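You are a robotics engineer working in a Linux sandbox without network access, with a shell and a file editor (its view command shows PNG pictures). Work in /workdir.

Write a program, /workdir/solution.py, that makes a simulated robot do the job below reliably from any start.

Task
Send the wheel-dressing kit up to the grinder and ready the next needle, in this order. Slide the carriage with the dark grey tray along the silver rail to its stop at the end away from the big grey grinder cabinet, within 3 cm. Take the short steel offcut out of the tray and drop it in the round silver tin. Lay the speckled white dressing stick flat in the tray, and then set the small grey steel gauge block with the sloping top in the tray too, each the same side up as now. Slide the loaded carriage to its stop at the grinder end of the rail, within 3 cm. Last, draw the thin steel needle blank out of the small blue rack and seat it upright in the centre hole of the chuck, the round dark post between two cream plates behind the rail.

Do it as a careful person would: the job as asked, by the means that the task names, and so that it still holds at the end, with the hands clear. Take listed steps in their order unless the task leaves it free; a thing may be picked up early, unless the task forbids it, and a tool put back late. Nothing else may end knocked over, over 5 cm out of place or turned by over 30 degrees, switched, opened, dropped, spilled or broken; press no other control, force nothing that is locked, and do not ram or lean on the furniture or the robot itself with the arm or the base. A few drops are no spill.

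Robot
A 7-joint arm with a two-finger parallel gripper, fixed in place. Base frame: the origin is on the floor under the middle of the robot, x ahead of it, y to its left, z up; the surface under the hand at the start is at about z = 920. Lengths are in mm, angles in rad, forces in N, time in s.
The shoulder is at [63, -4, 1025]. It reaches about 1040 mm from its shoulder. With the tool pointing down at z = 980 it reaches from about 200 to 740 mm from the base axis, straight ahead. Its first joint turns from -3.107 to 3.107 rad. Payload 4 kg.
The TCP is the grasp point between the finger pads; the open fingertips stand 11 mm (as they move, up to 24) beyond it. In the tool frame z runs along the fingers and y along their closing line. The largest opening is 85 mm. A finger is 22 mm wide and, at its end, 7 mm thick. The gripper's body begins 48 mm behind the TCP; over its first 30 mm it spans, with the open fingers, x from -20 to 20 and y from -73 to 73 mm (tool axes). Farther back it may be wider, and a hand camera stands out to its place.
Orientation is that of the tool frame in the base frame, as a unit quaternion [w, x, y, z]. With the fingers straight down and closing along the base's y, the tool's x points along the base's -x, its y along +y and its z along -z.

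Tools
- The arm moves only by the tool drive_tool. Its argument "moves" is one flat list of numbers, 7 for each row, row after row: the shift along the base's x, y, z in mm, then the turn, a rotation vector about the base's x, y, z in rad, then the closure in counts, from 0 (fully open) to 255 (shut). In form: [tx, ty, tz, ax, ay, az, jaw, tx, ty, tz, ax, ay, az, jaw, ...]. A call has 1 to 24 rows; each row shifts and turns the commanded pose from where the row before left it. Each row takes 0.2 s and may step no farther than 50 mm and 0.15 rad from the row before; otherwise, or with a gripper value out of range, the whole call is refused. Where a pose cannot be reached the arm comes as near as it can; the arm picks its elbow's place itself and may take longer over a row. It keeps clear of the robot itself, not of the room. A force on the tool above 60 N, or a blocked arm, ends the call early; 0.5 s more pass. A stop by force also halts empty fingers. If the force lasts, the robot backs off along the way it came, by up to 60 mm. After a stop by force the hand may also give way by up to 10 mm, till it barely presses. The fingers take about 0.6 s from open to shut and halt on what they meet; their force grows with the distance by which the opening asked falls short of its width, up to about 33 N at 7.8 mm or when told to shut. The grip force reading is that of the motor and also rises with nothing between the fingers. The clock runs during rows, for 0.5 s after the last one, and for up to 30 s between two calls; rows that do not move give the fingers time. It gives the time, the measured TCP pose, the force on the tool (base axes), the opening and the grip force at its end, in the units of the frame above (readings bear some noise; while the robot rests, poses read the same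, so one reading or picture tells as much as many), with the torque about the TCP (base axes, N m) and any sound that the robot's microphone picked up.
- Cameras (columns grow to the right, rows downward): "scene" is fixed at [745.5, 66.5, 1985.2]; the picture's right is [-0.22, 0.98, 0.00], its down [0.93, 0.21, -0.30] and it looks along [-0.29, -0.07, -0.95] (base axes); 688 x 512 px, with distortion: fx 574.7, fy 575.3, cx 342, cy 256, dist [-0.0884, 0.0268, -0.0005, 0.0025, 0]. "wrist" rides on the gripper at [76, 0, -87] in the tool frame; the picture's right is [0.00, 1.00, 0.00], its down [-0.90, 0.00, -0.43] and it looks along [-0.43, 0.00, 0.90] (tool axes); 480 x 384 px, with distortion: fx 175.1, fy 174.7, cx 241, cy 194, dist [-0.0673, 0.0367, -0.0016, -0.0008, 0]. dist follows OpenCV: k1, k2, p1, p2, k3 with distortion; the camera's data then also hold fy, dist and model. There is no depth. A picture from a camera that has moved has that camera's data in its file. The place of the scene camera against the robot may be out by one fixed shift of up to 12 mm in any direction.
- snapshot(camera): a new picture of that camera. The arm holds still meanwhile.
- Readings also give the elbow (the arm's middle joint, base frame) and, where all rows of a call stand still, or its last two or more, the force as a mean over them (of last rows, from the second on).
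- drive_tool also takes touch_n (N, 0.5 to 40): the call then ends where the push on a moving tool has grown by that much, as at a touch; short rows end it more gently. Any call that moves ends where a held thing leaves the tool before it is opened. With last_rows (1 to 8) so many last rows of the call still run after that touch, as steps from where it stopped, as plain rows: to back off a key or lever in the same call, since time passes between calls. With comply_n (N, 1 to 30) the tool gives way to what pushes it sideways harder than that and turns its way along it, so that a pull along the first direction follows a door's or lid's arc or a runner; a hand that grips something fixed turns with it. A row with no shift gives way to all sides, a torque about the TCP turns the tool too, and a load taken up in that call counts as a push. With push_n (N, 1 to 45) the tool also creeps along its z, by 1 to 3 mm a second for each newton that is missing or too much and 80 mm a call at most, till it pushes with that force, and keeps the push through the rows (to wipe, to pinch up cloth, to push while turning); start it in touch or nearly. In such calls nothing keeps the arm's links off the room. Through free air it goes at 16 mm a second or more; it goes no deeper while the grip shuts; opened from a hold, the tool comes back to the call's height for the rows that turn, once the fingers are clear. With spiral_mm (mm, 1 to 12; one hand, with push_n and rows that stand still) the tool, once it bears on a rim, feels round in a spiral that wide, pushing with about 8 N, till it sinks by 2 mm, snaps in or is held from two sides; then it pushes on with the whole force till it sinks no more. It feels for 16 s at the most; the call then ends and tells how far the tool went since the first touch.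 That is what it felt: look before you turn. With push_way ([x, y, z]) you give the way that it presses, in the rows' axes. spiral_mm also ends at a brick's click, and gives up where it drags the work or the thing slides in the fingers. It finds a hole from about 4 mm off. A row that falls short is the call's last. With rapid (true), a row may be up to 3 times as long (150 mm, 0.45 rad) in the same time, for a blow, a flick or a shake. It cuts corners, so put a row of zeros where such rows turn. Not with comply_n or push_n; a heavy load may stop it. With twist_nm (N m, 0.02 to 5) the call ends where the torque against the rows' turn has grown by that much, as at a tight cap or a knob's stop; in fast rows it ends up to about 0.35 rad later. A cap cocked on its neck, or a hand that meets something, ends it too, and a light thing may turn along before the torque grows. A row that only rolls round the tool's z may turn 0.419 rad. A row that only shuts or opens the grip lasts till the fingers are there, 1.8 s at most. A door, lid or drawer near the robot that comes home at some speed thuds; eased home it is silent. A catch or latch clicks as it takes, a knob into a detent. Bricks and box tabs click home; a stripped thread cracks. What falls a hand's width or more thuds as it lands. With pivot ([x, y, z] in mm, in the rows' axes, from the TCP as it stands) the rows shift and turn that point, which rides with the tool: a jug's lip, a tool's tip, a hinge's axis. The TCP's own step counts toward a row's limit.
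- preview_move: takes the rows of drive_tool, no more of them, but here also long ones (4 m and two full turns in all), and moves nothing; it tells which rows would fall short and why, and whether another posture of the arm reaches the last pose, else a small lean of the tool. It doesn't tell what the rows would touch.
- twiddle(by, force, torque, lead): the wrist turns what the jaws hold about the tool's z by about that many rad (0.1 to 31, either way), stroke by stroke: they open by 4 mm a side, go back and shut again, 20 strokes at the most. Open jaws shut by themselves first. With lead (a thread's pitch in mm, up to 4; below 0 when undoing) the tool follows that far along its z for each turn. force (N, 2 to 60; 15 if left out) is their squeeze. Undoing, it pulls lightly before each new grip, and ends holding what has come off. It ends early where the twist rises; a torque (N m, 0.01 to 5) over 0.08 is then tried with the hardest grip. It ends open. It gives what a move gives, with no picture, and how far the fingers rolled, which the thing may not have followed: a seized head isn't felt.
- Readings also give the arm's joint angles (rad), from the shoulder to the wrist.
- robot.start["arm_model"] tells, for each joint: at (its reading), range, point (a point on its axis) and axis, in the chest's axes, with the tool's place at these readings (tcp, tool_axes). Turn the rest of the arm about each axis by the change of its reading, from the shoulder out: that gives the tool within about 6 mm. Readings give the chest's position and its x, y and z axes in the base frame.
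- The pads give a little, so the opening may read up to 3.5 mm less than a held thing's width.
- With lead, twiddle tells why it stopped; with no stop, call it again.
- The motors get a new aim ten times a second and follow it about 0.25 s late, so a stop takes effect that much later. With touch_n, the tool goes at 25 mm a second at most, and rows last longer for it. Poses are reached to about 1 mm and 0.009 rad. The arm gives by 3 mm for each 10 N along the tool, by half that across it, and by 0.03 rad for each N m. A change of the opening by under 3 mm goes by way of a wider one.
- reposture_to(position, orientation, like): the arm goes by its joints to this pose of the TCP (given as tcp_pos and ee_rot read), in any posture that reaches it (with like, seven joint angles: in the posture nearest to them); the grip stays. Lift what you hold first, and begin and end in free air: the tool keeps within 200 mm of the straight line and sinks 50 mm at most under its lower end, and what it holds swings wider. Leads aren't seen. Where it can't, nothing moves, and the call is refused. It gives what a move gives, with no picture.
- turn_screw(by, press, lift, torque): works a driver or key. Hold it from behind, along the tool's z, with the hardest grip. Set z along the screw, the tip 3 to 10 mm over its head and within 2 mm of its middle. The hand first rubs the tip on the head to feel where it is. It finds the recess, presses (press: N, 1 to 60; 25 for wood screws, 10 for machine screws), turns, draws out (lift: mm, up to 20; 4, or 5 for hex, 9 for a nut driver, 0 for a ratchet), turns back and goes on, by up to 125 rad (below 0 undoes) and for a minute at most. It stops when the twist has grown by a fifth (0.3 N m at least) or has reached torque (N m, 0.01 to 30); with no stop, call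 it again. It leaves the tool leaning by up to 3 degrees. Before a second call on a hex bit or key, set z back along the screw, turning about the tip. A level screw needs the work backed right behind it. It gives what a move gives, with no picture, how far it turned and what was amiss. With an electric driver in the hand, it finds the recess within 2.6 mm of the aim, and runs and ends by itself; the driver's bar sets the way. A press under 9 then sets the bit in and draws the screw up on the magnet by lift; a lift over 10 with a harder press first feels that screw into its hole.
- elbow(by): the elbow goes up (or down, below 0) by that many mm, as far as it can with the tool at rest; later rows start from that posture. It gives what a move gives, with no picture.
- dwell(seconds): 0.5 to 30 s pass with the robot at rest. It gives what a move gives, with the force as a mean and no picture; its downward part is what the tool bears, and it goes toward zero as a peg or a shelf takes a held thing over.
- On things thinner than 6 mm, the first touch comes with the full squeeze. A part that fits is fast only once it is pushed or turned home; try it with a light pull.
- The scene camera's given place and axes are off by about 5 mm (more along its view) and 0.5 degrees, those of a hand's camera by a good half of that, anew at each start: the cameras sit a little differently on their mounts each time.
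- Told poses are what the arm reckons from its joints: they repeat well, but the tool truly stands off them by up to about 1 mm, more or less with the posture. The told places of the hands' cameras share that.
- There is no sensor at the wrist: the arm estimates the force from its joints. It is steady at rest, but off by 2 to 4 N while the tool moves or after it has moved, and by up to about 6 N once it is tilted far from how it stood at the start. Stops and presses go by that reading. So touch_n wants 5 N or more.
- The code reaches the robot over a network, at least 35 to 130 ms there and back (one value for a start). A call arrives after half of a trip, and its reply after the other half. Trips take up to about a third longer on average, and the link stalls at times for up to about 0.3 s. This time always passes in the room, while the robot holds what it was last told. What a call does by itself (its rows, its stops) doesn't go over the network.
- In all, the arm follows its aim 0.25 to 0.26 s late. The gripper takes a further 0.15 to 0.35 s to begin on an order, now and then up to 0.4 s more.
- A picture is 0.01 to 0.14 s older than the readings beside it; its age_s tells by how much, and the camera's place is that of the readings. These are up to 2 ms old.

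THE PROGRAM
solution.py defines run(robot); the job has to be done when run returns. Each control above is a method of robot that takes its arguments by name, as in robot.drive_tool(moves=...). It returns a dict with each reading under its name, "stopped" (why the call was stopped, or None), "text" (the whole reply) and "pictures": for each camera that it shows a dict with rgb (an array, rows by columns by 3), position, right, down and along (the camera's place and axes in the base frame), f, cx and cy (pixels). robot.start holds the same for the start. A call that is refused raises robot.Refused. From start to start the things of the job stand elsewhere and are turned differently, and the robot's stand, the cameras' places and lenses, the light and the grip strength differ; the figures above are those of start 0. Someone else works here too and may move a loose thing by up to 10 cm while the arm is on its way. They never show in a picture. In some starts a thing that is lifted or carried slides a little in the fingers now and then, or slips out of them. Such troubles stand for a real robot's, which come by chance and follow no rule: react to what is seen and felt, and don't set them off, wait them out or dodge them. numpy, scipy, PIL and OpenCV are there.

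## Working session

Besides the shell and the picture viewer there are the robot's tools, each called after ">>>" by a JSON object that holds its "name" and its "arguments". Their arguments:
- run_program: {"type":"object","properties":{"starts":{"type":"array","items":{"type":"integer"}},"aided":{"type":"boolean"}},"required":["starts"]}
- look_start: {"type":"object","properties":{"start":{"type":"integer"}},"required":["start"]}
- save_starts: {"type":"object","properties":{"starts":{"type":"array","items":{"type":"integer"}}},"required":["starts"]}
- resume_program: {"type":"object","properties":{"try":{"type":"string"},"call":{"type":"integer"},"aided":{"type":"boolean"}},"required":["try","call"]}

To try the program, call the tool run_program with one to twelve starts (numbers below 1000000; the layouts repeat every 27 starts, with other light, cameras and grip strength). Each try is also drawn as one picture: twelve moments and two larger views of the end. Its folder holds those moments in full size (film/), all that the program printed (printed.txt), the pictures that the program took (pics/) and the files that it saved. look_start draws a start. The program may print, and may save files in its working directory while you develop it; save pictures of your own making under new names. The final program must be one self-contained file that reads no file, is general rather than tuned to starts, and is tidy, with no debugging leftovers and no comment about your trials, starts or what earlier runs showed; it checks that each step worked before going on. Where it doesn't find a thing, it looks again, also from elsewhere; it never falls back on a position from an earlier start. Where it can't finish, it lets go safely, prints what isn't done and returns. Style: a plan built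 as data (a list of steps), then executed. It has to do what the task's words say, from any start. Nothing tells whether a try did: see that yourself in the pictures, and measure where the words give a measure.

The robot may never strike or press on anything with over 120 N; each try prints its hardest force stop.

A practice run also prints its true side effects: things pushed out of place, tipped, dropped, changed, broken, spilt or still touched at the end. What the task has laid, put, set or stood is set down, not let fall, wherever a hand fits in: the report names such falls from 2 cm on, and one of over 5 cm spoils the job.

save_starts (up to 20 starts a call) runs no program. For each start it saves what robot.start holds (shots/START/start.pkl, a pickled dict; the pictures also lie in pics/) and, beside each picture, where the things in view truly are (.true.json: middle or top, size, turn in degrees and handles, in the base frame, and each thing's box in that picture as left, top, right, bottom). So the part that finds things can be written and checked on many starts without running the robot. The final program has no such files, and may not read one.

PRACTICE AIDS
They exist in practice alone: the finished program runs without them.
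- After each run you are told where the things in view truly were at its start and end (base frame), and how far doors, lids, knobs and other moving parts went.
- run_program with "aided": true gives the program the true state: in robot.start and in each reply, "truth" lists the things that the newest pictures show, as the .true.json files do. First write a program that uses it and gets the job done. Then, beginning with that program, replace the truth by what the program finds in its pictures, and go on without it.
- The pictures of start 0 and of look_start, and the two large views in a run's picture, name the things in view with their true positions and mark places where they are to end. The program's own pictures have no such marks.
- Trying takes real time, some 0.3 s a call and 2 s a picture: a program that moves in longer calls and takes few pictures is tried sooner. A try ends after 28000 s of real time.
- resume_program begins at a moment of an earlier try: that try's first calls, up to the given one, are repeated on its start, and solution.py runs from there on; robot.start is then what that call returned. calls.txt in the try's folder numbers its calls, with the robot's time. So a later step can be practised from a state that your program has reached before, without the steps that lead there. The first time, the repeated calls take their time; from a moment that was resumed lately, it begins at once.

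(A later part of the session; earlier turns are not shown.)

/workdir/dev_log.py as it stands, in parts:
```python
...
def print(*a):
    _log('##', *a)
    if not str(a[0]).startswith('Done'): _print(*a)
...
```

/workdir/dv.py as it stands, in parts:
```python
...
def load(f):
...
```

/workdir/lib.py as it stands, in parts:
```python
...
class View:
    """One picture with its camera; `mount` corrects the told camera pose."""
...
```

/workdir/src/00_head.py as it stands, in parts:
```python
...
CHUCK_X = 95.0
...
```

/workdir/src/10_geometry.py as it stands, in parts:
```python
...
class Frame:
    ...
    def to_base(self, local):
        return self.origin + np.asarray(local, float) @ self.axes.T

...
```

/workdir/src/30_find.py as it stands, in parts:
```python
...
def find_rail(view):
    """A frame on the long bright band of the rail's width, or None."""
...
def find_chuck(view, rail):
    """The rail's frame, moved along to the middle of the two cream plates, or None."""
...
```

```bash
cd /workdir && cat src/60_steps.py; cat dev_log.py dev_drop.py
```

```text
# ---------------------------------------------------------------- the steps

def survey(job):
    """Calibrate the hand's camera, then find the machine and the loose things."""
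    arm = job.arm
    rail = None
    for y in (np.clip(arm.pos[1], -110, 250), 260, -110):
        pos = np.array([380.0, y, BENCH + 270])
        arm.shift(pos - arm.pos, 40)
        arm.unwind(pos, tool_rot(np.pi / 2))
        arm.calibrate()
        overview = arm.scene_view()
        band = find_rail(overview)
        rail = band and find_chuck(overview, band)
        if rail and arm.mount is not None:
            break
    else:
        raise Setback("the rail and the chuck cannot be made out")
    job.rail = job.scene_rail = rail
    views = [job.station_view(y) for y in STATIONS]
    rail = refine_rail(views, rail)
    if rail is None:
        raise Setback("the rail cannot be made out from near")
    bores = (find_bore(view, rail.to_base([CHUCK_X, 0, CHUCK_TOP]), 35) for view in job.chuck_views())
    job.bore = next((bore for bore in bores if bore is not None), None)
    if job.bore is None:
        raise Setback("the chuck cannot be made out from near")
    job.rail = Frame(rail.to_base([0, rail.to_local(job.bore)[1], 0]), rail.yaw)
    overview = job.corrected(overview)
    trays = [tray for tray in (find_tray(view, job.rail) for view in views[:2] + [overview]) if tray is not None]
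    if not trays:
        raise Setback("the tray cannot be made out")
    job.tray = np.median(trays)
    sightings = sorted((thing for view in views for thing in job.spot(view).values()), key=lambda thing: thing.score)
    job.things = {**job.spot(overview), **{thing.shape: thing for thing in sightings}}


def surveyed(job):
    return job.rail is not None and job.tray is not None


def slide_carriage(job, way):
    """Push the tray's end with the shut fingers until the carriage is felt to stop."""
    arm, rail = job.arm, job.rail
    job.locate_tray(way)
    ahead = rail.axes[:, 1] * way
    behind = TRAY_OUTER[1] + FINGER_HALF
    start = rail.to_base([TRAY_X - 33, job.tray - way * (behind + 14), TRAY_RIM - 13 + finger_reach(0)])
    arm.shut()
    job.travel(start + UP * 25, tool_rot(rail.yaw + way * np.pi / 2))
    if arm.lower(start[2]):
        raise Setback("the fingers met something behind the tray")

    def room():
        return way * (STOPS[way] - rail.to_local(arm.pos)[1]) - behind

    arm.shift(ahead * max(room() - 12, 1), 45, touch=22)
    for _ in range(6):
        before = arm.pos
        if arm.shift(ahead * 45, 2, touch=18) and (arm.pos - before) @ ahead < 3:
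            break
        if room() > 60:
            arm.shift(ahead * (room() - 12), 45, touch=22)
    job.move_tray(STOPS[way] - way * room())
    arm.shift(-ahead * 12)
    arm.shift(UP * HOVER)


def carriage_at_stop(job, way):
    job.locate_tray(way)
    return abs(job.tray - STOPS[way]) < 22


def kit_at_stop(job, way):
    if not carriage_at_stop(job, way):
        return False
    unseen = [STICK, BLOCK]
    for x, y in ((-30, 30), (10, 0), (-70, 0), (-20, -30)):
        view = job.look_down(job.tray_frame().to_base([x, y, 0]), rot=tool_rot(job.rail.yaw + 0.9, 0.1))
        unseen = [shape for shape in unseen if not job.find(view, job.tray_zone(), shape, 0.15, 1)]
        if not unseen:
            return True
    return False


def scrap_offcut(job):
    arm = job.arm
    tin = job.locate(TIN)
    if not arm.held:
        if OFFCUT in job.taken and offcut_in_tin(job):
            return
        job.things.setdefault(OFFCUT, Thing(OFFCUT, job.tray_frame().origin, 0))
        job.pick(OFFCUT)
    for _ in range(4):
        pos = tin.origin + UP * (finger_reach(0) + 14)
        rots = [tool_rot(arm.bearing(pos) + roll) for roll in np.linspace(-2.6, 2.6, 21)]
        hand, others = hand_points(18), job.obstacles(without=TIN)
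        rot = max(rots, key=lambda r: clearance(pos + hand @ r.T, others, 25) - np.linalg.norm(rotvec(r @ arm.rot.T)))
        job.carry(pos, rot)
        if job.still_there(arm.hand_view(), tin, 2):
            break
        tin = job.locate(TIN)
    else:
        raise Setback("the tin does not stay put")
    if arm.lower(pos[2], touch=6) and arm.pos[2] > pos[2] + 22:
        raise Setback("the hand met the tin")
    arm.open_to(arm.width + RELEASE)
    arm.shift(UP * 65, 20)


def offcut_in_tin(job):
    floor = job.things[TIN].origin + UP * 4.5
    for aside in ([0, 0, 0], [-40, 0, 0], [20, 35, 0], [20, -35, 0]):
        view = job.look_down(floor + aside, BENCH + 165)
        rod = find_rod(view, job.rail, zone_around(job.rail, floor, 34), OFFCUT, [], 0.38)
        if rod and np.linalg.norm(rod.origin - floor) < (33 if rod.score > 0.5 else 23):
            return True
    return False


def load_tray(job, shape, wish):
    if not job.arm.held:
        job.pick(shape)
    job.set_down(job.plan_place(wish))


def lies_in_tray(job, shape, _wish=None):
    thing = job.locate(shape)
    return thing.origin[2] > TRAY_FLOOR - 1 and job.margin_in_tray(thing) > 2


def locate_needle(job):
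    """The needle in the rack: the mouth of its hole, its own place there and its way up; or None."""
    for side in (55, -55):
        rack = job.locate(RACK)
        rot = tool_rot(job.arm.bearing(rack.origin) + 1.5)
        views = [job.look_down(rack.origin + [x, side, 0], TRAVEL_Z - 10, rot) for x in (-75, 75)]
        *needle, score = find_upright(views, rack.to_base(lattice(RACK_HOLES, [0], [RACK.height])))
        if score > 0.27:
            return needle
    return None


def close_on_needle(job, grip, tip):
    """Shut the fingers, and note where they hold the needle and where it ends, in the tool's frame."""
    arm = job.arm
    job.grip, job.tip = ([grip, tip] - arm.pos) @ arm.rot
    out, _, down = job.tip - job.grip
    rot = tool_rot(0, np.arctan2(out, down) - np.pi / 2)
    job.close_on(Hold(NEEDLE, NEEDLE.width, [NEEDLE.length / 2, 0, 0] - rot @ job.tip, rot))


def draw_needle(job, mouth, place, axis):
    """Take the needle with a leaning hand, so that the camera sees its lower end, and draw it out."""
    arm = job.arm
    rots = [tool_rot(arm.bearing(mouth) + roll, NEEDLE_PITCH) for roll in np.arange(2.7, 0, -0.3)]
    rot = max(rots, key=lambda r: arm.reaches(place + UP * 33, r))
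    across = rot[:, 1]
    axis = unit(axis - across * (axis @ across))
    place = place - across * ((place - mouth) @ across)
    grip = place + axis * 33
    pos = grip - 5 * rot[:, 2]
    arm.open_to(30)
    job.travel(pos + UP * 80, rot)
    if not job.still_there(arm.hand_view(), job.things[RACK]):
        raise Setback("the rack has moved")
    if arm.lower(pos[2] + 8):
        raise Setback("the fingers met something at the rack")
    arm.follow((pos, rot), step=8)
    close_on_needle(job, grip, place - axis * RACK_DEPTH)
    arm.shift(axis * (RACK_DEPTH + 10), 8)


def locate_fallen_needle(job):
    """Look along the bench for thin lines, and at each from both sides, until one proves to be the needle."""
    chain_links, *machine = job.machine()
    others = []
    for view in job.sweep():
        for zone in (BENCH_ZONE, RAIL_ZONE) * 2:
            columns = [column for column in machine + others if column.top > zone.floor + 1]
            part = find_rod(view, job.rail, zone, NEEDLE_PART, columns, 0.45)
            if part is None:
                continue
            rot = tool_rot(job.arm.bearing(part.origin) + wrap(part.yaw - job.arm.bearing(part.origin), np.pi))
            sides = [job.look_down(part.to_base([0, y, 0]), BENCH + 160, rot) for y in (-55, 55)]
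            rod = fit_needle([view] + sides, part)
            if rod.score > 0.4:
                return rod
            others.append(part.column())
    raise Setback("the needle is nowhere to be seen")


def needle_grasps(job, rod):
    """Ways to take a fallen needle near one end with the other in the camera's view, as (cost, pose, grip, tip)."""
    for end, butt, angle, cant, bite in product(
            (-1, 1), (12, 22, 32, 44, 56), np.arange(0.5, 1.35, 0.1), np.linspace(-0.5, 0.5, 5), (1.5, 4, 7, 10)):
        way = end * rod.way
        across = turn(way * cant) @ unit(np.cross(UP, way))
        axes = np.stack([way, across, np.cross(way, across)], 1)
        rot = axes @ tool_rot(0, angle - np.pi / 2)
        grip = [-FINGER_HALF, 0, finger_reach(0)] + bite * axes[:, 2] @ rot
        pos = rod.middle - way * (NEEDLE.length / 2 - butt) - rot @ grip
        cost = 5 * abs(angle - 0.7) + 6 / bite + 8 * abs(cant) + abs(butt - 35) / 20
        yield cost, (pos, rot), grip, grip + (NEEDLE.length - butt) * way @ rot


def pick_fallen_needle(job):
    arm, rod = job.arm, locate_fallen_needle(job)
    ends = rod.middle + np.outer([-0.5, 0.5], rod.way) * NEEDLE.length
    ends[ends[:, 2] < BENCH + 7, 2] = BENCH + NEEDLE.width / 2
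    rod = rod._replace(middle=ends.mean(0), way=unit(ends[1] - ends[0]))
    others, best, lowest = nearby(rod.middle, job.obstacles(), 400), None, np.inf
    for cost, (pos, rot), grip, tip in sorted(needle_grasps(job, rod), key=lambda option: option[0]):
        if cost >= lowest:
            break
        hand = pos + hand_points(NEEDLE_OPENING) @ rot.T
        if hand[:, 2].min() < BENCH - 1 or not all(arm.reaches(pos + UP * z, rot) for z in (0, HOVER, 2 * HOVER)):
            continue
        cost += (12 - clearance(hand + UP * 8, others, 12)) ** 2 / 12
        if cost < lowest and clearance(hand + UP * 3, others, 2) > 1:
            best, lowest = (pos, rot, grip, tip), cost
    if best is None:
        raise Setback("the hand does not fit around the needle")
    pos, rot, grip, tip = best
    arm.open_to(NEEDLE_OPENING)
    job.travel(pos + UP * HOVER, rot)
    arm.lower(pos[2] + 8) or arm.lower(pos[2] - 5, 1.0, 6)
    if arm.pos[2] > pos[2] + 4:
        raise Setback("the fingers met something beside the needle")
    close_on_needle(job, pos + rot @ grip, pos + rot @ tip)
    arm.shift(UP * HOVER, 8)


def take_needle(job):
    """Get the needle into the hand: from the rack, or from where it has fallen."""
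    standing = locate_needle(job)
    if standing:
        draw_needle(job, *standing)
    elif NEEDLE in job.taken:
        pick_fallen_needle(job)
    else:
        raise Setback("no needle is to be seen in the rack")


def hang_needle(job, yaws, target):
    """A pose in which the held needle hangs plumb; `target` tells where its end goes for a tool's attitude."""
    arm, (out, _, down) = job.arm, job.tip - job.grip
    for yaw in yaws:
        rot = tool_rot(yaw, np.arctan2(out, down))
        pos = target(rot) - rot @ job.tip
        if arm.reaches(pos, rot) and arm.reaches(pos - UP * 60, rot):
            return pos, rot
    raise Setback("the arm cannot hold the needle plumb there")


def sight_tip(job, length_known):
    """Measure where the held needle ends, with the bright rail behind it."""
    arm, known, backdrop = job.arm, job.tip, job.rail.to_base([0, -20, RAIL_TOP])
    for slid in (0, 15, 35, -12):
        job.tip = known + unit(known - job.grip) * slid
        pos, rot = hang_needle(job, job.rail.yaw + np.arange(1.95, 2.9, 0.15),
                               lambda r: extend_to(backdrop, backdrop + r @ (job.tip - arm.eye), RAIL_TOP + 50))
        job.travel(pos, rot, pos[2])
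        view, tip = arm.hand_view(), arm.pos + arm.rot @ job.tip
        seen = find_tip(view, job.rail, tip)
        if seen is not None:
            sight = seen - view.pos
            if length_known or np.linalg.norm(seen - tip) < 3:
                seen = view.at_height(seen, tip[2])
            else:
                seen = view.pos + sight * np.linalg.norm((tip - view.pos)[:2]) / np.linalg.norm(sight[:2])
            job.tip = arm.rot.T @ (seen - arm.pos)
            return
    job.tip = known
    raise Setback("the end of the needle cannot be made out")


def aim_needle(job, nudge):
    """Bring the needle's end just over the chuck's hole, or by `nudge` beside it."""
    arm = job.arm
    for aside in ([0, 0, 20], [0, 14, 20], [8, -8, 35]):
        pos, rot = hang_needle(job, arm.bearing(job.bore) + np.arange(2.7, 1.1, -0.25), lambda _: job.bore + aside)
        arm.follow((at_level(arm.pos, pos[2]), arm.leaned(at_level(arm.pos, pos[2]), arm.rot)), (pos, rot), step=20)
        bore = find_bore(arm.hand_view(), job.bore, 10)
        if bore is not None:
            break
    else:
        raise Setback("the chuck's hole cannot be made out")
    job.bore = bore
    for _ in range(3):
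        miss = bore + job.rail.axes @ [*nudge, 8] - (arm.pos + arm.rot @ job.tip)
        if np.linalg.norm(miss * [1, 1, 0.2]) < 0.4:
            break
        arm.shift(miss, 4)


def insert_needle(job):
    """Lower the needle into the hole; where it meets the chuck's face, that tells its length better."""
    arm = job.arm
    for number, nudge in enumerate(NUDGES):
        if number % 3 == 0:
            sight_tip(job, length_known=number > 0)
        aim_needle(job, nudge)
        arm.lower(arm.pos[2] - 20, 1.0, 6) or arm.lower(arm.pos[2] - 36, 2.0, 7)
        tip = arm.pos + arm.rot @ job.tip
        if tip[2] < CHUCK_TOP - 18:
            return
        job.tip = arm.rot.T @ (extend_to(arm.pos + arm.rot @ arm.eye, tip, CHUCK_TOP) - arm.pos)
        arm.shift(UP * 20, 6)
    raise Setback("the needle does not go into the chuck")


def seat_needle(job):
    arm = job.arm
    if not arm.held:
        if NEEDLE in job.taken and needle_seated(job):
            return
        take_needle(job)
    try:
        insert_needle(job)
        arm.held = None
    finally:
        if not arm.held:
            arm.open_to(25)
            arm.shift(UP * 75 - heading(arm.bearing(arm.pos)) * 35, 15)


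def needle_seated(job):
    return any(find_upright([view], [job.bore])[3] > 0.35 for view in job.chuck_views())


def withdraw(job):
    pos = at_level(job.rail.to_base([-200, 0, 0]), BENCH + 240)
    job.travel(pos, job.arm.rot)


def hands_clear(job):
    return job.arm.held is None and job.arm.pos[2] > TRAVEL_Z


# ---------------------------------------------------------------- the plan

Step = namedtuple("Step", "text act check args", defaults=[()])

PLAN = [
    Step("look over the bench", survey, surveyed),
    Step("slide the carriage to its stop away from the grinder", slide_carriage, carriage_at_stop, (AWAY,)),
    Step("drop the offcut in the tin", scrap_offcut, offcut_in_tin),
    Step("lay the dressing stick in the tray", load_tray, lies_in_tray, (STICK, (-21, 24))),
    Step("set the gauge block in the tray", load_tray, lies_in_tray, (BLOCK, (18, -66))),
    Step("slide the carriage to its stop at the grinder", slide_carriage, kit_at_stop, (TO_GRINDER,)),
    Step("seat the needle in the chuck", seat_needle, needle_seated),
    Step("take the hand away", withdraw, hands_clear),
]
ATTEMPTS = 5


def attempt(job, step):
    for number in range(ATTEMPTS):
        try:
            if number:
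                job.back_off()
            step.act(job, *step.args)
            if step.check(job, *step.args):
                return True
            print(f"{step.text}: the check failed")
        except (Setback, job.arm.robot.Refused) as trouble:
            print(f"{step.text}: {trouble}")
    return False


def give_up(job):
    try:
        if job.arm.held:
            job.put_back()
        if job.rail:
            withdraw(job)
    except (Setback, job.arm.robot.Refused) as trouble:
        print(f"While letting go: {trouble}")


def run(robot):
    job = Job(robot)
    for number, step in enumerate(PLAN):
        if not attempt(job, step):
            give_up(job)
            print("Not done: " + "; ".join(left.text for left in PLAN[number:]))
            return
        print(f"Done: {step.text}")
import pickle as _pk, time as _tm, traceback as _tb
np.set_printoptions(precision=2, suppress=True, linewidth=200)
_T = {}; _L = []; _J = []
_NAMES = {RACK:'blue needle rack',TIN:'scrap tin',STICK:'white dressing stick',BLOCK:'angle gauge block',OFFCUT:'steel offcut',CARDS:'banded card pack',NEEDLE:'needle blank'}
_print = print
def _log(*a): _L.append(' '.join(str(x) for x in a))
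def print(*a):
    _log('##', *a)
    if not str(a[0]).startswith('Done'): _print(*a)
class _Spy:
    def __init__(s, r):
        s.r = r; s.start = r.start; s.Refused = r.Refused; s.n = 0; s.note(r.start)
    def note(s, out):
        for t in out.get('truth') or []: _T[t['name']] = t
    def __getattr__(s, name):
        def call(**kw):
            out = getattr(s.r, name)(**kw); s.n += 1; s.note(out)
            if name == 'snapshot':
                j = _J[0]; pic = dict(out['pictures'][kw['camera']]); pic['rgb'] = cv2.imencode('.png', pic['rgb'])[1]
                _pk.dump(dict(pic=pic, cam=kw['camera'], mount=j.arm.mount, pos=j.arm.pos, rot=j.arm.rot, width=j.arm.width, T=dict(_T), rail=j.rail and (j.rail.origin, j.rail.yaw), tray=j.tray, held=j.arm.held and (j.arm.held.shape.name, *j.arm.held[1:4])), open('v%03d.pkl' % s.n, 'wb'))
                _log(s.n, 'snap', kw['camera'], *[(t['name'][-6:], t['centre'], t['yaw'], t['tilt']) for t in out.get('truth') or [] if j.arm.held and t['name'] == _NAMES[j.arm.held.shape]])
            elif 'tcp_pos' in out:
                m = np.reshape(kw.get('moves', [0] * 7), (-1, 7))
                _log(s.n, name[:5], len(m), m[:, :3].sum(0).round(1), int(m[-1, 6]), {k: v for k, v in kw.items() if k not in ('moves', 'like', 'position', 'orientation')} or '', 't', out['clock'], 'p', out['tcp_pos'], 'F', out['ft_force'], 'w', out['width'], 'q3', out['joint angles'][2], (out['stopped'] or '')[:60], *[l for l in out['text'].splitlines() if 'sound' in l or 'heard' in l])
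            return out
        return call
_init = Job.__init__
def _init2(s, r): _init(s, r); _J.append(s)
Job.__init__ = _init2
_find_thing = find_thing
def find_thing(view, rail, zone, shape, *a, **k):
    t = _find_thing(view, rail, zone, shape, *a, **k)
    if t or zone.xs[1] - zone.xs[0] < 30:
        tr = _T.get(_NAMES.get(shape))
        _log('    saw', shape.name, *([t.origin.round(1), round(np.degrees(t.yaw) % 180), round(float(t.score), 2), 'err', (t.origin - tr['centre'])[:2].round(1) if tr else ''] if t else ['NOTHING']))
    return t
_find_rod = find_rod
def find_rod(view, rail, zone, shape, *a, **k):
    t = _find_rod(view, rail, zone, shape, *a, **k)
    tr = _T.get(_NAMES.get(shape))
    if t or zone.xs[1] - zone.xs[0] < 70: _log('    saw', shape.name, *([t.origin.round(1), round(np.degrees(t.yaw) % 180), round(float(t.score), 2), 'err', (t.origin - tr['centre'])[:2].round(1) if tr else ''] if t else ['NOTHING']))
    return t
_cy = Job.carry
def _cy2(s, *a):
    _cy(s, *a)
    if _T and s.arm.held.shape is not OFFCUT: s.arm.hand_view()
Job.carry = _cy2
_pg = Job.plan_grasp
def _pg2(s, t):
    g = _pg(s, t); _log('    grasp', g.pos, 'z', g.rot[:, 2], 'y', g.rot[:, 1], g.opening, g.hold.pos, 'gap', round(clearance(g.pos + hand_points(g.opening) @ g.rot.T, s.obstacles(t.origin[2], t.shape)), 1)); return g
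Job.plan_grasp = _pg2
def _wrap(name):
    f = globals()[name]
    def g(*a, **k):
        r = f(*a, **k); _log('   ', name, r if name != 'find_upright' else r[3], *(['tip', _J[0].tip] if r is None else []), _T.get('needle blank') if name == 'fit_needle' else ''); return r
    globals()[name] = g
for _n in 'find_tip find_bore find_upright sight_tip aim_needle find_tray fit_needle close_on_needle'.split(): _wrap(_n)
_run = run
def run(robot):
    t = _tm.process_time(); w = _tm.time()
    try: _run(_Spy(robot))
    except Exception: print(_tb.format_exc())
    finally:
        j = _J[0]; _log('cpu', _tm.process_time() - t, 'wall', _tm.time() - w, 'rail', j.rail and (j.rail.to_base([CHUCK_X, 0, 0]), j.rail.yaw), j.tray, j.arm.mount)
        open('log.txt', 'w').write('\n'.join(_L) + '\n')
PLAN = [PLAN[0], PLAN[6], PLAN[7]]
ATTEMPTS = 4
_drive = Arm.drive; _once = []
def _drive2(s, steps, **k):
    if s.held and not _once and np.linalg.norm(np.sum(steps, 0)[:2]) > 60:
        _once.append(1); rng = np.random.default_rng(int(abs(s.robot.start['tcp_pos'][1]) * 10) + int(s.robot.start['pictures']['wrist']['f'] * 100))
        n = rng.integers(len(steps) - 2); steps = steps[:n + 5]
        s.reading = s.robot.drive_tool(moves=[float(v) for i, st in enumerate(steps[:24]) for v in (*st, 255 if i < n else 225)])
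        _print('DROP at', s.pos); s.shut()
    return _drive(s, steps, **k)
Arm.drive = _drive2
```

```bash
cd /workdir; ls runs | tail -12; cat lg.sh; cat sh.py; cat dv.py; ./lg.sh runs/017_start36 1 60
```

```text
016_start23
016_start24
016_start25
016_start26
017_start30
017_start31
017_start32
017_start33
017_start34
017_start35
017_start36
017_start37
#!/bin/bash
# lg.sh run from to : log lines between two call numbers
awk -v a=$2 -v b=$3 '{ if ($1 ~ /^[0-9]+$/) n=$1; if (n>=a && n<=b) print }' runs/$1/log.txt | sed -E "s/ +/ /g; s/q3 -?[0-9.]+//; s/: the force on the tool.*by as much ?a?//; s/'touch_n': //; s/array//g; s/np.float64//g" | cut -c1-200
import sys
from dv import *
run=sys.argv[1]; ims=[]
for n in sys.argv[3:]:
    r=run
    if ':' in n: r,n=n.split(':')
    d=load('runs/%s/v%03d.pkl'%(r,int(n))); im=cv2.cvtColor(d['view'].rgb.astype(np.uint8),cv2.COLOR_RGB2BGR)
    im=cv2.resize(im,(480,384)); cv2.putText(im,n,(2,14),0,0.5,(0,255,255),1); ims.append(im)
sheet(ims,int(sys.argv[2]))
import pickle,cv2,numpy as np
from lib import *
np.set_printoptions(precision=2,suppress=True,linewidth=200)
def load(f):
    d=pickle.load(open(f,'rb')); pic=dict(d['pic']); pic['rgb']=cv2.imdecode(pic['rgb'],1)
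    v=View(pic,d['mount'] if d['cam']=='wrist' else None)
    if d['cam']=='wrist':
        for box in hand_boxes(d['width'])[0]:
            v.hide(d['pos']+lattice(*[spread(*s,15) for s in box])@d['rot'].T)
    d['view']=v
    if d['rail'] is not None: d['rail']=Frame(*d['rail'])
    return d
NAMES = {RACK:'blue needle rack',TIN:'scrap tin',STICK:'white dressing stick',BLOCK:'angle gauge block',CARDS:'banded card pack'}
def job_of(d):
    j=Job.__new__(Job); j.rail=d['rail']; j.tray=d['tray']; j.things={}
    for sh,n in NAMES.items():
        t=d['T'].get(n)
        if t: j.things[sh]=Thing(sh,at_level(t['centre'],BENCH if t['centre'][2]<980 else TRAY_FLOOR),np.radians(t['yaw']+(90 if sh is BLOCK else 0)))
    return j
def crop(v,t,txt,r=50,k=1.5):
    im=cv2.cvtColor((255*(v.rgb/255)**0.7).astype(np.uint8),cv2.COLOR_RGB2BGR)
    for e in (-1,1): cv2.circle(im,tuple(int(a) for a in v.project(t.to_base([e*t.shape.length/2,0,t.shape.face]))),4,(0,0,255),1)
    im=cv2.resize(cv2.getRectSubPix(im,(2*r,2*r),tuple(float(a) for a in v.project(t.origin))),None,fx=k,fy=k)
    cv2.putText(im,txt,(2,11),0,0.4,(0,255,255),1); return im
def sheet(ims,cols,out='v/m.png'):
    if not ims: ims=[np.zeros((20,20,3),np.uint8)]
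    while len(ims)%cols: ims.append(np.zeros_like(ims[0]))
    cv2.imwrite(out,np.vstack([np.hstack(ims[i:i+cols]) for i in range(0,len(ims),cols)]))
class _R: pass
def arm_of(d,start=0):
    r=_R(); r.start=pickle.load(open('shots/%d/start.pkl'%start,'rb')); a=Arm(r)
    a.reading=dict(r.start,tcp_pos=d['pos'],ee_rot=np.roll(Rotation.from_matrix(d['rot']).as_quat(),1),width=d['width']); return aawk: fatal: cannot open file `runs/runs/017_start36/log.txt' for reading: No such file or directory
```

```bash
cd /workdir && ./lg.sh 017_start36 1 25; tail -2 runs/017_start36/log.txt; ls runs/017_start36 | head -20; cat t4.py
```

```text
1 drive 3 [ 57.5 -77.8 -0.1] 0 t 1.2 p [380.4, 249.4, 1190.4] F [-1.9, 0.9, 0.4] w 85.1  
2 repos 1 [0 0 0] 0 t 6.6 p [379.7, 250.4, 1190.2] F [0.2, 0.6, -0.1] w 85.1  
3 snap wrist
4 snap scene
5 drive 1 [ 0.3 9.6 -0.2] 0 t 8.9 p [379.8, 259.4, 1190.1] F [-0.2, -1.1, -0.5] w 85.1  
6 repos 1 [0 0 0] 0 t 9.7 p [379.8, 259.5, 1190.1] F [-0.3, -1.2, 0.0] w 85.1  
7 snap scene
8 drive 10 [ 0.2 -369.5 -0.1] 0 t 13.7 p [380.1, -110.4, 1189.9] F [0.7, 0.5, -0.9] w 85.1  
9 repos 1 [0 0 0] 0 t 15.5 p [380.1, -110.4, 1190.0] F [0.0, 1.0, -0.6] w 85.1  
10 snap scene
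## look over the bench: the rail and the chuck cannot be made out
11 drive 1 [-0.1 0.4 0. ] 0 t 17.6 p [380.1, -110.3, 1189.9] F [0.2, 1.4, -0.5] w 85.1  
12 repos 1 [0 0 0] 0 t 18.4 p [380.1, -110.3, 1189.9] F [0.2, 1.3, -0.4] w 85.1  
13 snap scene
14 drive 10 [ -0.1 370.3 0.1] 0 t 22.9 p [379.6, 259.3, 1189.7] F [0.6, 0.1, 0.8] w 85.1  
15 repos 1 [0 0 0] 0 t 24.8 p [380.0, 259.9, 1190.7] F [0.5, 0.0, 0.4] w 85.1  
16 snap scene
17 drive 10 [ 0. -369.9 -0.7] 0 t 29.3 p [380.4, -108.9, 1188.6] F [1.0, 0.5, 1.0] w 85.1  
18 repos 1 [0 0 0] 0 t 31.9 p [379.5, -110.3, 1189.7] F [1.6, 0.6, 1.2] w 85.1  
19 snap scene
## look over the bench: the rail and the chuck cannot be made out
20 drive 1 [0.5 0.3 0.3] 0 t 33.8 p [380.9, -109.9, 1190.8] F [0.4, 0.4, 0.9] w 85.1  
21 repos 1 [0 0 0] 0 t 34.6 p [379.6, -110.0, 1189.5] F [1.1, -0.3, 1.0] w 85.1  
22 snap scene
23 drive 10 [ 0.4 370. 0.5] 0 t 39.1 p [380.9, 259.0, 1190.9] F [-0.2, -0.7, 1.7] w 85.1  
24 repos 1 [0 0 0] 0 t 41.7 p [380.2, 260.2, 1190.3] F [0.2, -1.3, 1.7] w 85.1  
25 snap scene
## Not done: look over the bench; seat the needle in the chuck; take the hand away
cpu 13.380026385 wall 90.6369423866272 rail None None [ 2.08 -0.51  1.41  0.    0.   -0.  ]
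calls.txt
film
film.png
log.txt
pics
printed.txt
solution.py
v003.pkl
v004.pkl
v007.pkl
v010.pkl
v013.pkl
v016.pkl
v019.pkl
v022.pkl
v025.pkl
v028.pkl
v031.pkl
v034.pkl
v037.pkl
import glob,sys
from dv import *
import lib
for f in ['runs/015_start16/v%03d.pkl'%n for n in (3,7,11,15,19)]:
    d=load(f); print(calibrate_mount(d['view'],d['pos'],d['rot'],85))
for f in sorted(glob.glob('runs/015_start16/v*.pkl')):
    d=pickle.load(open(f,'rb'))
    if d['cam']=='wrist' and 42<d['width']<44:
        pic=dict(d['pic']); pic['rgb']=cv2.imdecode(pic['rgb'],1); print(f,calibrate_mount(View(pic),d['pos'],d['rot'],43),d['mount'])
M=[]
for s in range(120):
    r=lib.Arm.__new__(lib.Arm); r.reading=st=pickle.load(open('shots/%d/start.pkl'%s,'rb'))
    m=calibrate_mount(View(st['pictures']['wrist']),r.pos,r.rot,85)
    if m is None: print(s,None)
    else: M.append(m)
print(np.std(M,0),np.min(M,0),np.max(M,0))
```

```bash
cd /workdir && cat > t9.py <<'E'
from dv import *
for n in (4,7,10):
    d=load('runs/017_start36/v%03d.pkl'%n); v=d['view']
    b=find_rail(v); print(b and (b.origin,b.yaw), b and find_chuck(v,b))
print({k:(t['centre'],t.get('yaw')) for k,t in d['T'].items()})
cv2.imwrite('v/m.png',cv2.resize(cv2.cvtColor(load('runs/017_start36/v004.pkl')['view'].rgb.astype(np.uint8),cv2.COLOR_RGB2BGR),None,fx=1.5,fy=1.5))
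E
python3 t9.py
```

```text
(array([538.,   0.,   0.]), 0.0) None
(array([538.,   0.,   0.]), 0.0) None
(array([538.,   0.,   0.]), 0.0) NoneTraceback (most recent call last):
  File "/workdir/t9.py", line 5, in <module>
    print({k:(t['centre'],t.get('yaw')) for k,t in d['T'].items()})
              ~^^^^^^^^^^
KeyError: 'centre'
```

View /workdir/v/m.png

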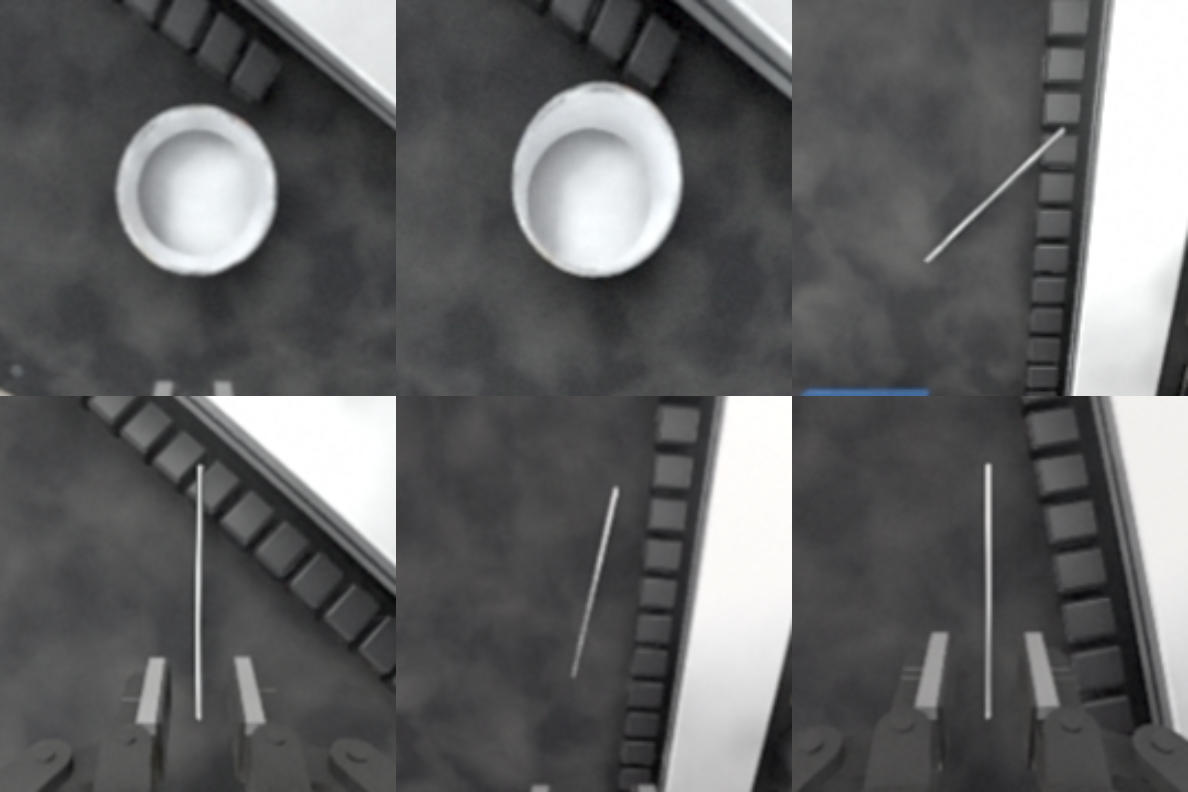

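```bash
cd /workdir && cat > t9.py <<'E'
from dv import *
d=load('runs/017_start36/v004.pkl')
print({k:(t.get('centre') or t.get('top'),t.get('yaw')) for k,t in d['T'].items()})
cv2.imwrite('v/m.png',cv2.resize(cv2.cvtColor(d['view'].rgb.astype(np.uint8),cv2.COLOR_RGB2BGR),None,fx=1.5,fy=1.5))
E
python3 t9.py
```

```text
{'shuttle carriage': ([533.0, -100.0, 978.0], None), 'steel offcut': ([530.0, -120.0, 986.0], 0.0), 'scrap tin': ([265.0, -173.0, 945.0], 16.0), 'white dressing stick': ([312.0, 68.0, 932.0], -6.0), 'shuttle tray': ([531.0, -100.0, 984.0], -90.0), 'angle gauge block': ([388.0, 436.0, 932.0], 81.0), 'needle blank': ([316.0, 139.0, 986.0], -90.0), 'index chuck bore': ([635.0, 167.0, 1000.0], -90.0), 'blue needle rack': ([350.0, 141.0, 942.0], 0.0), 'white index wheel': ([604.0, 368.0, 975.0], None), 'banded card pack': ([352.0, 645.0, 957.0], -90.0), 'index chuck': ([635.0, 167.0, 1006.0], None), 'card holder': ([350.0, 645.0, 950.0], -90.0), 'needle pallet': ([661.0, -21.0, 1114.0], -91.0)}
```

View /workdir/v/m.png

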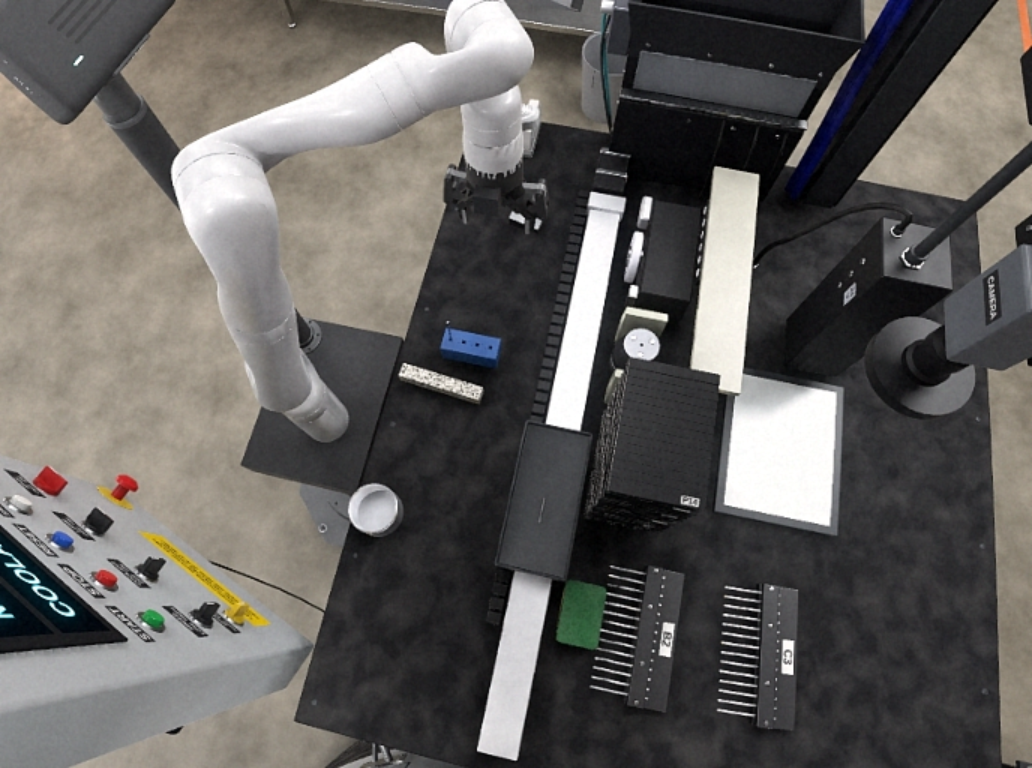

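```bash
cd /workdir && cat > t9.py <<'E'
from dv import *
import json,glob
for s in range(120):
    st=pickle.load(open('shots/%d/start.pkl'%s,'rb')); v=View(st['pictures']['scene'])
    T={}
    for f in glob.glob('shots/%d/pics/*.true.json'%s):
        j=json.load(open(f)); 
        for t in (j if isinstance(j,list) else j['things']): T[t['name']]=t
    b=find_rail(v); c=b and find_chuck(v,b)
    tr=T.get('index chuck') or T.get('index chuck bore')
    tr=tr and (tr.get('centre') or tr.get('top'))
    e=c and tr and (c.to_base([CHUCK_X,0,0])-tr)[:2]
    if e is None or abs(e).max()>22: print(s,v.pos,b and (b.origin,round(b.yaw,2)),e,tr)
E
python3 t9.py
```

```text
36 [ 517.4 -259.4 1947.2] (array([538.,   0.,   0.]), 0.0) None [635.0, 167.0, 1006.0]
```

```bash
cd /workdir && ./lg.sh 017_start31 30 200 | grep -v "^ saw \(rack\|tin\|dress\|gauge\|card\)" | cut -c1-150 | head -70; python3 - <<'E'
import pickle,glob
for f in sorted(glob.glob('runs/017_start31/v*.pkl')):
    d=pickle.load(open(f,'rb')); print(f[-7:-4], d['T'].get('needle pallet',{}).get('centre'),end='; ')
E
```

```text
30 drive 3 [0. 0. 0.] 180 t 79.4 p [448.8, 109.5, 1079.3] F [-1.2, -1.4, 0.4] w 24.8  
31 drive 6 [-33.7 -9.5 75. ] 180 t 81.9 p [415.8, 100.5, 1152.9] F [0.8, -0.3, 0.6] w 24.8  
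## seat the needle in the chuck: the needle slipped out of the fingers
32 drive 7 [227.5 74.7 7.1] 180 t 84.5 p [643.2, 175.4, 1160.7] F [-1.7, 0.1, -0.9] w 24.8  
33 snap wrist
 find_upright 0.16440393 
34 drive 3 [-65.2 -41.7 -0.7] 180 t 86.0 p [577.3, 132.9, 1159.4] F [1.4, -1.3, 0.1] w 24.8  
35 snap wrist
 find_upright 0.21151733 
36 drive 5 [101. 86.2 0.6] 180 t 88.1 p [678.6, 219.0, 1159.9] F [-1.4, -1.3, 0.0] w 24.8  
37 snap wrist
 find_upright 0.09936972 
38 drive 11 [-293.6 -234.3 -54.9] 180 t 91.5 p [384.9, -14.9, 1105.1] F [-0.5, -0.7, -0.2] w 24.8  
39 snap wrist
40 drive 4 [-52.9 48.2 -10.1] 180 t 95.5 p [332.5, 33.3, 1095.0] F [-0.2, -3.1, -2.3] w 24.8  
41 snap wrist
42 drive 7 [149.5 -0. 10. ] 180 t 97.8 p [482.2, 34.1, 1104.5] F [-1.4, 0.5, 1.7] w 24.8  
43 drive 2 [-0.2 -0.8 -9.5] 180 t 98.8 p [481.7, 33.1, 1095.2] F [-0.5, -0.7, 1.7] w 24.8  
44 snap wrist
 find_upright 0.1774008 
45 drive 4 [-96.3 -48.3 9.8] 180 t 100.7 p [385.3, -15.9, 1105.2] F [-0.9, -1.9, 1.9] w 24.8  
46 snap wrist
47 drive 4 [-53.6 -60.5 -10.2] 180 t 105.0 p [331.5, -76.8, 1094.9] F [-1.6, 1.3, -0.7] w 24.8  
48 snap wrist
49 drive 7 [150.2 0.4 10.1] 180 t 107.3 p [482.6, -76.0, 1105.5] F [-1.3, -1.4, 1.0] w 24.8  
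50 drive 2 [ -0.9 -0.4 -10.5] 180 t 108.3 p [481.1, -75.8, 1095.4] F [-1.5, -1.7, -1.1] w 24.8  
51 snap wrist
 find_upright 0.12067513 
52 drive 8 [-21.3 162.4 9.6] 180 t 111.2 p [459.5, 86.9, 1104.7] F [-0.6, -0.7, -0.9] w 24.8  
53 snap wrist
 saw needle [423.4 -0.1 920. ] 2 0.59 err 
54 drive 13 [-110.3 -145.1 0.3] 180 t 115.7 p [349.4, -59.1, 1104.6] F [-0.1, -0.2, -0.4] w 24.8  
55 drive 2 [ -0.2 0.9 -24.6] 180 t 116.7 p [348.7, -57.4, 1080.4] F [0.0, 0.8, 1.3] w 24.8  
56 snap wrist
57 drive 4 [ -3.6 109.1 -0.4] 180 t 118.3 p [345.3, 51.2, 1079.8] F [-1.2, -1.0, -0.2] w 24.8  
58 snap wrist
 fit_needle Rod(middle=([417.5 , 4.34, 929.32]), way=([1. , 0.02, 0.03]), score=np.float32(0.26965532)) {'name': 'needle blank', 'centre': [390.0, 7.0
 saw needle [545.6 68.6 952. ] 90 0.81 err 
59 drive 15 [255.9 -58.7 30.2] 180 t 124.4 p [600.9, -7.7, 1109.7] F [-6.0, -0.5, -1.0] w 24.8  
60 snap wrist
61 drive 4 [-109.7 -0.2 -4.7] 180 t 126.1 p [490.6, -7.6, 1105.1] F [-3.2, 0.2, 0.7] w 24.8  
62 drive 2 [ 0.6 -0.3 -25.1] 180 t 127.1 p [492.3, -8.5, 1079.5] F [-1.0, -1.0, 0.3] w 24.8  
63 snap wrist
 fit_needle Rod(middle=([549.55, 71.73, 944.79]), way=([ 0. , 1. , -0.08]), score=np.float32(0.43365252)) {'name': 'needle blank', 'centre': [390.0, 7
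## seat the needle in the chuck: the hand does not fit around the needle
64 drive 14 [151. 183.7 80.5] 180 t 139.0 p [643.2, 176.0, 1159.7] F [-4.8, -0.1, 0.6] w 24.8  
65 snap wrist
 find_upright 0.16943465 
66 drive 3 [-65.2 -42.3 0.3] 180 t 140.5 p [577.4, 133.5, 1160.8] F [-2.3, 0.7, -0.3] w 24.8  
67 snap wrist
 find_upright 0.1868248 
68 drive 5 [100.9 85.6 -0.8] 180 t 142.6 p [678.3, 218.6, 1160.1] F [-0.5, 1.1, 1.7] w 24.8  
69 snap wrist
 find_upright 0.100020446 
70 drive 11 [-293.2 -233.5 -55.1] 180 t 146.0 p [385.9, -15.3, 1105.1] F [0.0, 0.9, 0.7] w 24.8  
71 snap wrist
72 drive 4 [-54.2 48.6 -10.1] 180 t 150.0 p [331.1, 33.6, 1094.5] F [-0.1, 1.5, -1.7] w 24.8  
73 snap wrist
74 drive 7 [150.6 -0.3 10.5] 180 t 152.3 p [481.9, 33.6, 1104.5] F [-1.4, 1.2, -0.4] w 24.8  
75 drive 2 [-0.2 -0.3 -9.5] 180 t 153.3 p [481.5, 33.4, 1095.8] F [-1.0, 0.2, -0.3] w 24.8  
76 snap wrist
 find_upright 0.17709917 
77 drive 4 [-96.5 -48.6 9.2] 180 t 155.2 p [384.9, -15.4, 1104.6] F [0.7, 2.0, -0.5] w 24.8  
78 snap wrist
79 drive 4 [-53.2 -61.3 -9.6] 180 t 159.2 p [331.3, -77.1, 1095.4] F [-0.3, 0.8, -1.1] w 24.8  
80 snap wrist
81 drive 7 [150.4 0.4 9.6] 180 t 161.5 p [482.4, -76.2, 1105.0] F [-1.3, 0.0, 0.0] w 24.8  
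82 drive 2 [ -0.7 -0.5 -10. ] 180 t 162.5 p [480.9, -77.0, 1094.5] F [-1.5, 1.1, 0.9] w 24.8  
83 snap wrist
 find_upright 0.12462653 
003 [711.0, -22.0, 1073.0]; 004 [711.0, -22.0, 1073.0]; 006 [710.0, -21.0, 1053.0]; 008 [710.0, -23.0, 1094.0]; 010 [710.0, -23.0, 1094.0]; 012 [711.0, -22.0, 1073.0]; 014 [710.0, -21.0, 1176.0]; 016 [711.0, -23.0, 1155.0]; 019 [711.0, -23.0, 1033.0]; 023 [711.0, -23.0, 1033.0]; 033 [711.0, -22.0, 1073.0]; 035 [711.0, -22.0, 1073.0]; 037 [710.0, -23.0, 1094.0]; 039 [710.0, -21.0, 1176.0]; 041 [711.0, -23.0, 1155.0]; 044 [711.0, -23.0, 1033.0]; 046 [710.0, -21.0, 1176.0]; 048 [711.0, -23.0, 1155.0]; 051 [711.0, -23.0, 1033.0]; 053 [711.0, -23.0, 1155.0]; 056 [711.0, -23.0, 1033.0]; 058 [711.0, -23.0, 1033.0]; 060 [725.0, -22.0, 1176.0]; 063 [710.0, -22.0, 1012.0]; 065 [711.0, -22.0, 1073.0]; 067 [711.0, -22.0, 1073.0]; 069 [710.0, -23.0, 1094.0]; 071 [720.0, -23.0, 1155.0]; 073 [711.0, -23.0, 1033.0]; 076 [710.0, -22.0, 1012.0]; 078 [710.0, -22.0, 1012.0]; 080 [711.0, -23.0, 1033.0]; 083 [710.0, -22.0, 1012.0]; 085 [711.0, -23.0, 1033.0]; 088 [710.0, -22.0, 1135.0]; 090 [711.0, -23.0, 1033.0]; 092 [725.0, -22.0, 1176.0]; 095 [710.0, -22.0, 1012.0]; 098 [710.0, -22.0, 1012.0]; 100 [710.0, -22.0, 1135.0]; 102 [726.0, -22.0, 1176.0]; 106 [711.0, -22.0, 1135.0]; 108 [711.0, -22.0, 1073.0]; 110 [711.0, -22.0, 1073.0]; 112 [710.0, -23.0, 1094.0]; 114 [720.0, -23.0, 1155.0]; 116 [711.0, -23.0, 1033.0]; 119 [710.0, -22.0, 1012.0]; 121 [710.0, -22.0, 1012.0]; 123 [711.0, -23.0, 1033.0]; 126 [710.0, -22.0, 1012.0]; 128 [711.0, -23.0, 1033.0]; 130 [711.0, -22.0, 1135.0]; 132 [710.0, -22.0, 1012.0]; 134 [726.0, -22.0, 1176.0]; 137 [710.0, -22.0, 1012.0]; 139 [726.0, -22.0, 1176.0]; 142 [710.0, -22.0, 1012.0]; 144 [726.0, -22.0, 1176.0]; 147 [711.0, -22.0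, 1135.0]; 
```

```bash
cd /workdir && for r in 32 33 34; do echo == $r; grep -n "fit_needle\|saw needle\|##" runs/017_start$r/log.txt | sed -E "s/ +/ /g; s/array//g; s/np.float32//; s/'name': 'needle blank', //; s/'box.*//" | cut -c1-260 | head -12; done; ./lg.sh 017_start32 52 75 | cut -c1-140
```

```text
== 32
25:## Done: look over the bench
50:## seat the needle in the chuck: the needle slipped out of the fingers
80: saw needle [523.7 147.3 920. ] 2 0.87 err 
85: fit_needle Rod(middle=([521.78, 148.92, 946.27]), way=([0.92, 0.05, 0.39]), score=(0.81874394)) {'centre': [523.0, 148.0, 947.0], 'size': [3.0, 3.0, 120.0], 'yaw': -102.0, 'tilt': 64, 'foot_top_z': [919.0, 975.0]}
91:## seat the needle in the chuck: the fingers met something beside the needle
123: saw needle [494.3 146.5 920. ] 180 0.86 err 
128: fit_needle Rod(middle=([521.65, 149.03, 945.76]), way=([0.9 , 0.05, 0.43]), score=(0.83303845)) {'centre': [523.0, 148.0, 947.0], 'size': [3.0, 3.0, 120.0], 'yaw': -102.0, 'tilt': 64, 'foot_top_z': [919.0, 975.0]}
148:## seat the needle in the chuck: the end of the needle cannot be made out
161:## seat the needle in the chuck: the end of the needle cannot be made out
168:## Not done: seat the needle in the chuck; take the hand away
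== 33
25:## Done: look over the bench
50:## seat the needle in the chuck: the needle slipped out of the fingers
88:## seat the needle in the chuck: the fingers did not close on the needle
126:## seat the needle in the chuck: the fingers did not close on the needle
164:## seat the needle in the chuck: the fingers did not close on the needle
166:## Not done: seat the needle in the chuck; take the hand away
== 34
22:## Done: look over the bench
48:## seat the needle in the chuck: the needle slipped out of the fingers
82: saw needle [352.5 88.2 920. ] 0 0.55 err 
88: fit_needle Rod(middle=([376.33, 111.67, 998.9 ]), way=([1. , 0.01, 0.02]), score=(0.24642877)) {'centre': [540.0, 166.0, 964.0], 'size': [3.0, 3.0, 120.0], 'yaw': -108.0, 'tilt': 90, 'foot_top_z': [961.0, 966.0]}
89: saw needle [539.6 167.4 952. ] 162 0.84 err 
95: fit_needle Rod(middle=([542.12, 163.5 , 975.54]), way=([-0.93, 0.23, 0.3 ]), score=(0.41142657)) {'centre': [540.0, 166.0, 964.0], 'size': [3.0, 3.0, 120.0], 'yaw': -108.0, 'tilt': 90, 'foot_top_z': [961.0, 966.0]}
101:## seat the needle in the chuck: the fingers did not close on the needle
137: saw needle [296.3 193.8 920. ] 74 0.58 err 
142: fit_needle Rod(middle=([312.53, 189.25, 963.34]), way=([-0.24, 0.49, -0.84]), score=(0.16254993)) {'centre': [540.0, 166.0, 964.0], 'size': [3.0, 3.0, 120.0], 'yaw': -108.0, 'tilt': 90, 'foot_top_z': [961.0, 966.0]}
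143: saw needle [538.3 168.3 952. ] 162 0.84 err 
149: fit_needle Rod(middle=([542.95, 163.15, 974.6 ]), way=([-0.93, 0.23, 0.28]), score=(0.43054086)) {'centre': [540.0, 166.0, 964.0], 'size': [3.0, 3.0, 120.0], 'yaw': -108.0, 'tilt': 90, 'foot_top_z': [961.0, 966.0]}
155:## seat the needle in the chuck: the fingers did not close on the needle
52 drive 7 [-69.8 117. 9.8] 180 t 95.6 p [459.0, 87.6, 1105.3] F [-1.2, -0.2, -1.9] w 24.8  
53 snap wrist
 saw needle [523.7 147.3 920. ] 2 0.87 err 
54 drive 13 [ -9.9 2.1 -25.3] 180 t 100.0 p [449.4, 89.9, 1080.3] F [-2.1, 1.8, -1.8] w 24.8  
55 snap wrist
56 drive 4 [ -4.2 109.8 -0.3] 180 t 101.5 p [445.0, 200.6, 1079.7] F [-1.2, -0.2, -2.5] w 24.8  
57 snap wrist
 fit_needle Rod(middle=([521.78, 148.92, 946.27]), way=([0.92, 0.05, 0.39]), score=np.float32(0.81874394)) {'name': 'needle blank', 'centre'
58 drive 3 [0. 0. 0.] 200 t 105.6 p [445.0, 199.9, 1080.0] F [-1.5, 0.2, -2.1] w 18.3  
59 drive 23 [116.3 -44. -51.8] 200 t 110.9 p [561.5, 155.7, 1026.8] F [-2.6, 1.0, -0.7] w 18.3  
60 drive 8 [ 0. 0. -35.6] 200 {8.0} t 113.0 p [561.9, 155.6, 990.3] F [-1.8, 1.0, -0.8] w 18.3  
61 drive 13 [ 0. 0. -12.1] 200 {6} t 115.1 p [562.1, 156.1, 989.6] F [-1.2, 0.2, -0.3] w 18.0  stopped in row 8
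62 drive 6 [ 0. 0. -6.] 200 {6} t 116.7 p [562.0, 156.2, 989.7] F [-0.9, 0.5, -0.7] w 18.0  stopped in row 5
## seat the needle in the chuck: the fingers met something beside the needle
63 drive 2 [ 0. 0. 45.] 200 t 117.7 p [561.8, 155.5, 1035.0] F [0.2, 1.8, -2.5] w 18.3  
64 drive 9 [ 81.2 20.5 125. ] 200 t 120.0 p [642.7, 176.8, 1159.0] F [-1.0, 1.8, -1.7] w 18.3  
65 snap wrist
 find_upright 0.2700416 
66 drive 3 [-65.1 -42.3 1. ] 200 t 121.6 p [577.7, 134.3, 1161.2] F [-1.4, 1.5, 0.0] w 18.3  
67 snap wrist
 find_upright 0.18398273 
68 drive 5 [100.4 85.5 -1.2] 200 t 123.5 p [677.9, 219.5, 1159.4] F [-2.9, 1.9, -1.1] w 18.3  
69 snap wrist
 find_upright 0.13857906 
70 drive 9 [-246.3 -189. -54.4] 200 t 126.3 p [431.7, 31.3, 1104.8] F [1.7, 2.5, 0.3] w 18.3  
71 snap wrist
 saw rack [439.6 101.3 920. ] 180 0.84 err [-0.4 1.3]
72 drive 4 [-52.8 49.8 -9.8] 200 t 130.5 p [378.9, 80.8, 1094.6] F [-0.9, -0.7, -1.7] w 18.3  
73 snap wrist
74 drive 7 [150. 0.3 10.4] 200 t 132.6 p [528.8, 81.5, 1104.3] F [-3.3, 1.6, -1.8] w 18.3  
75 elbow 1 [0 0 0] 0 {'by': 100} t 133.8 p [528.7, 81.3, 1105.0] F [-2.3, 1.3, -1.6] w 18.3  
```

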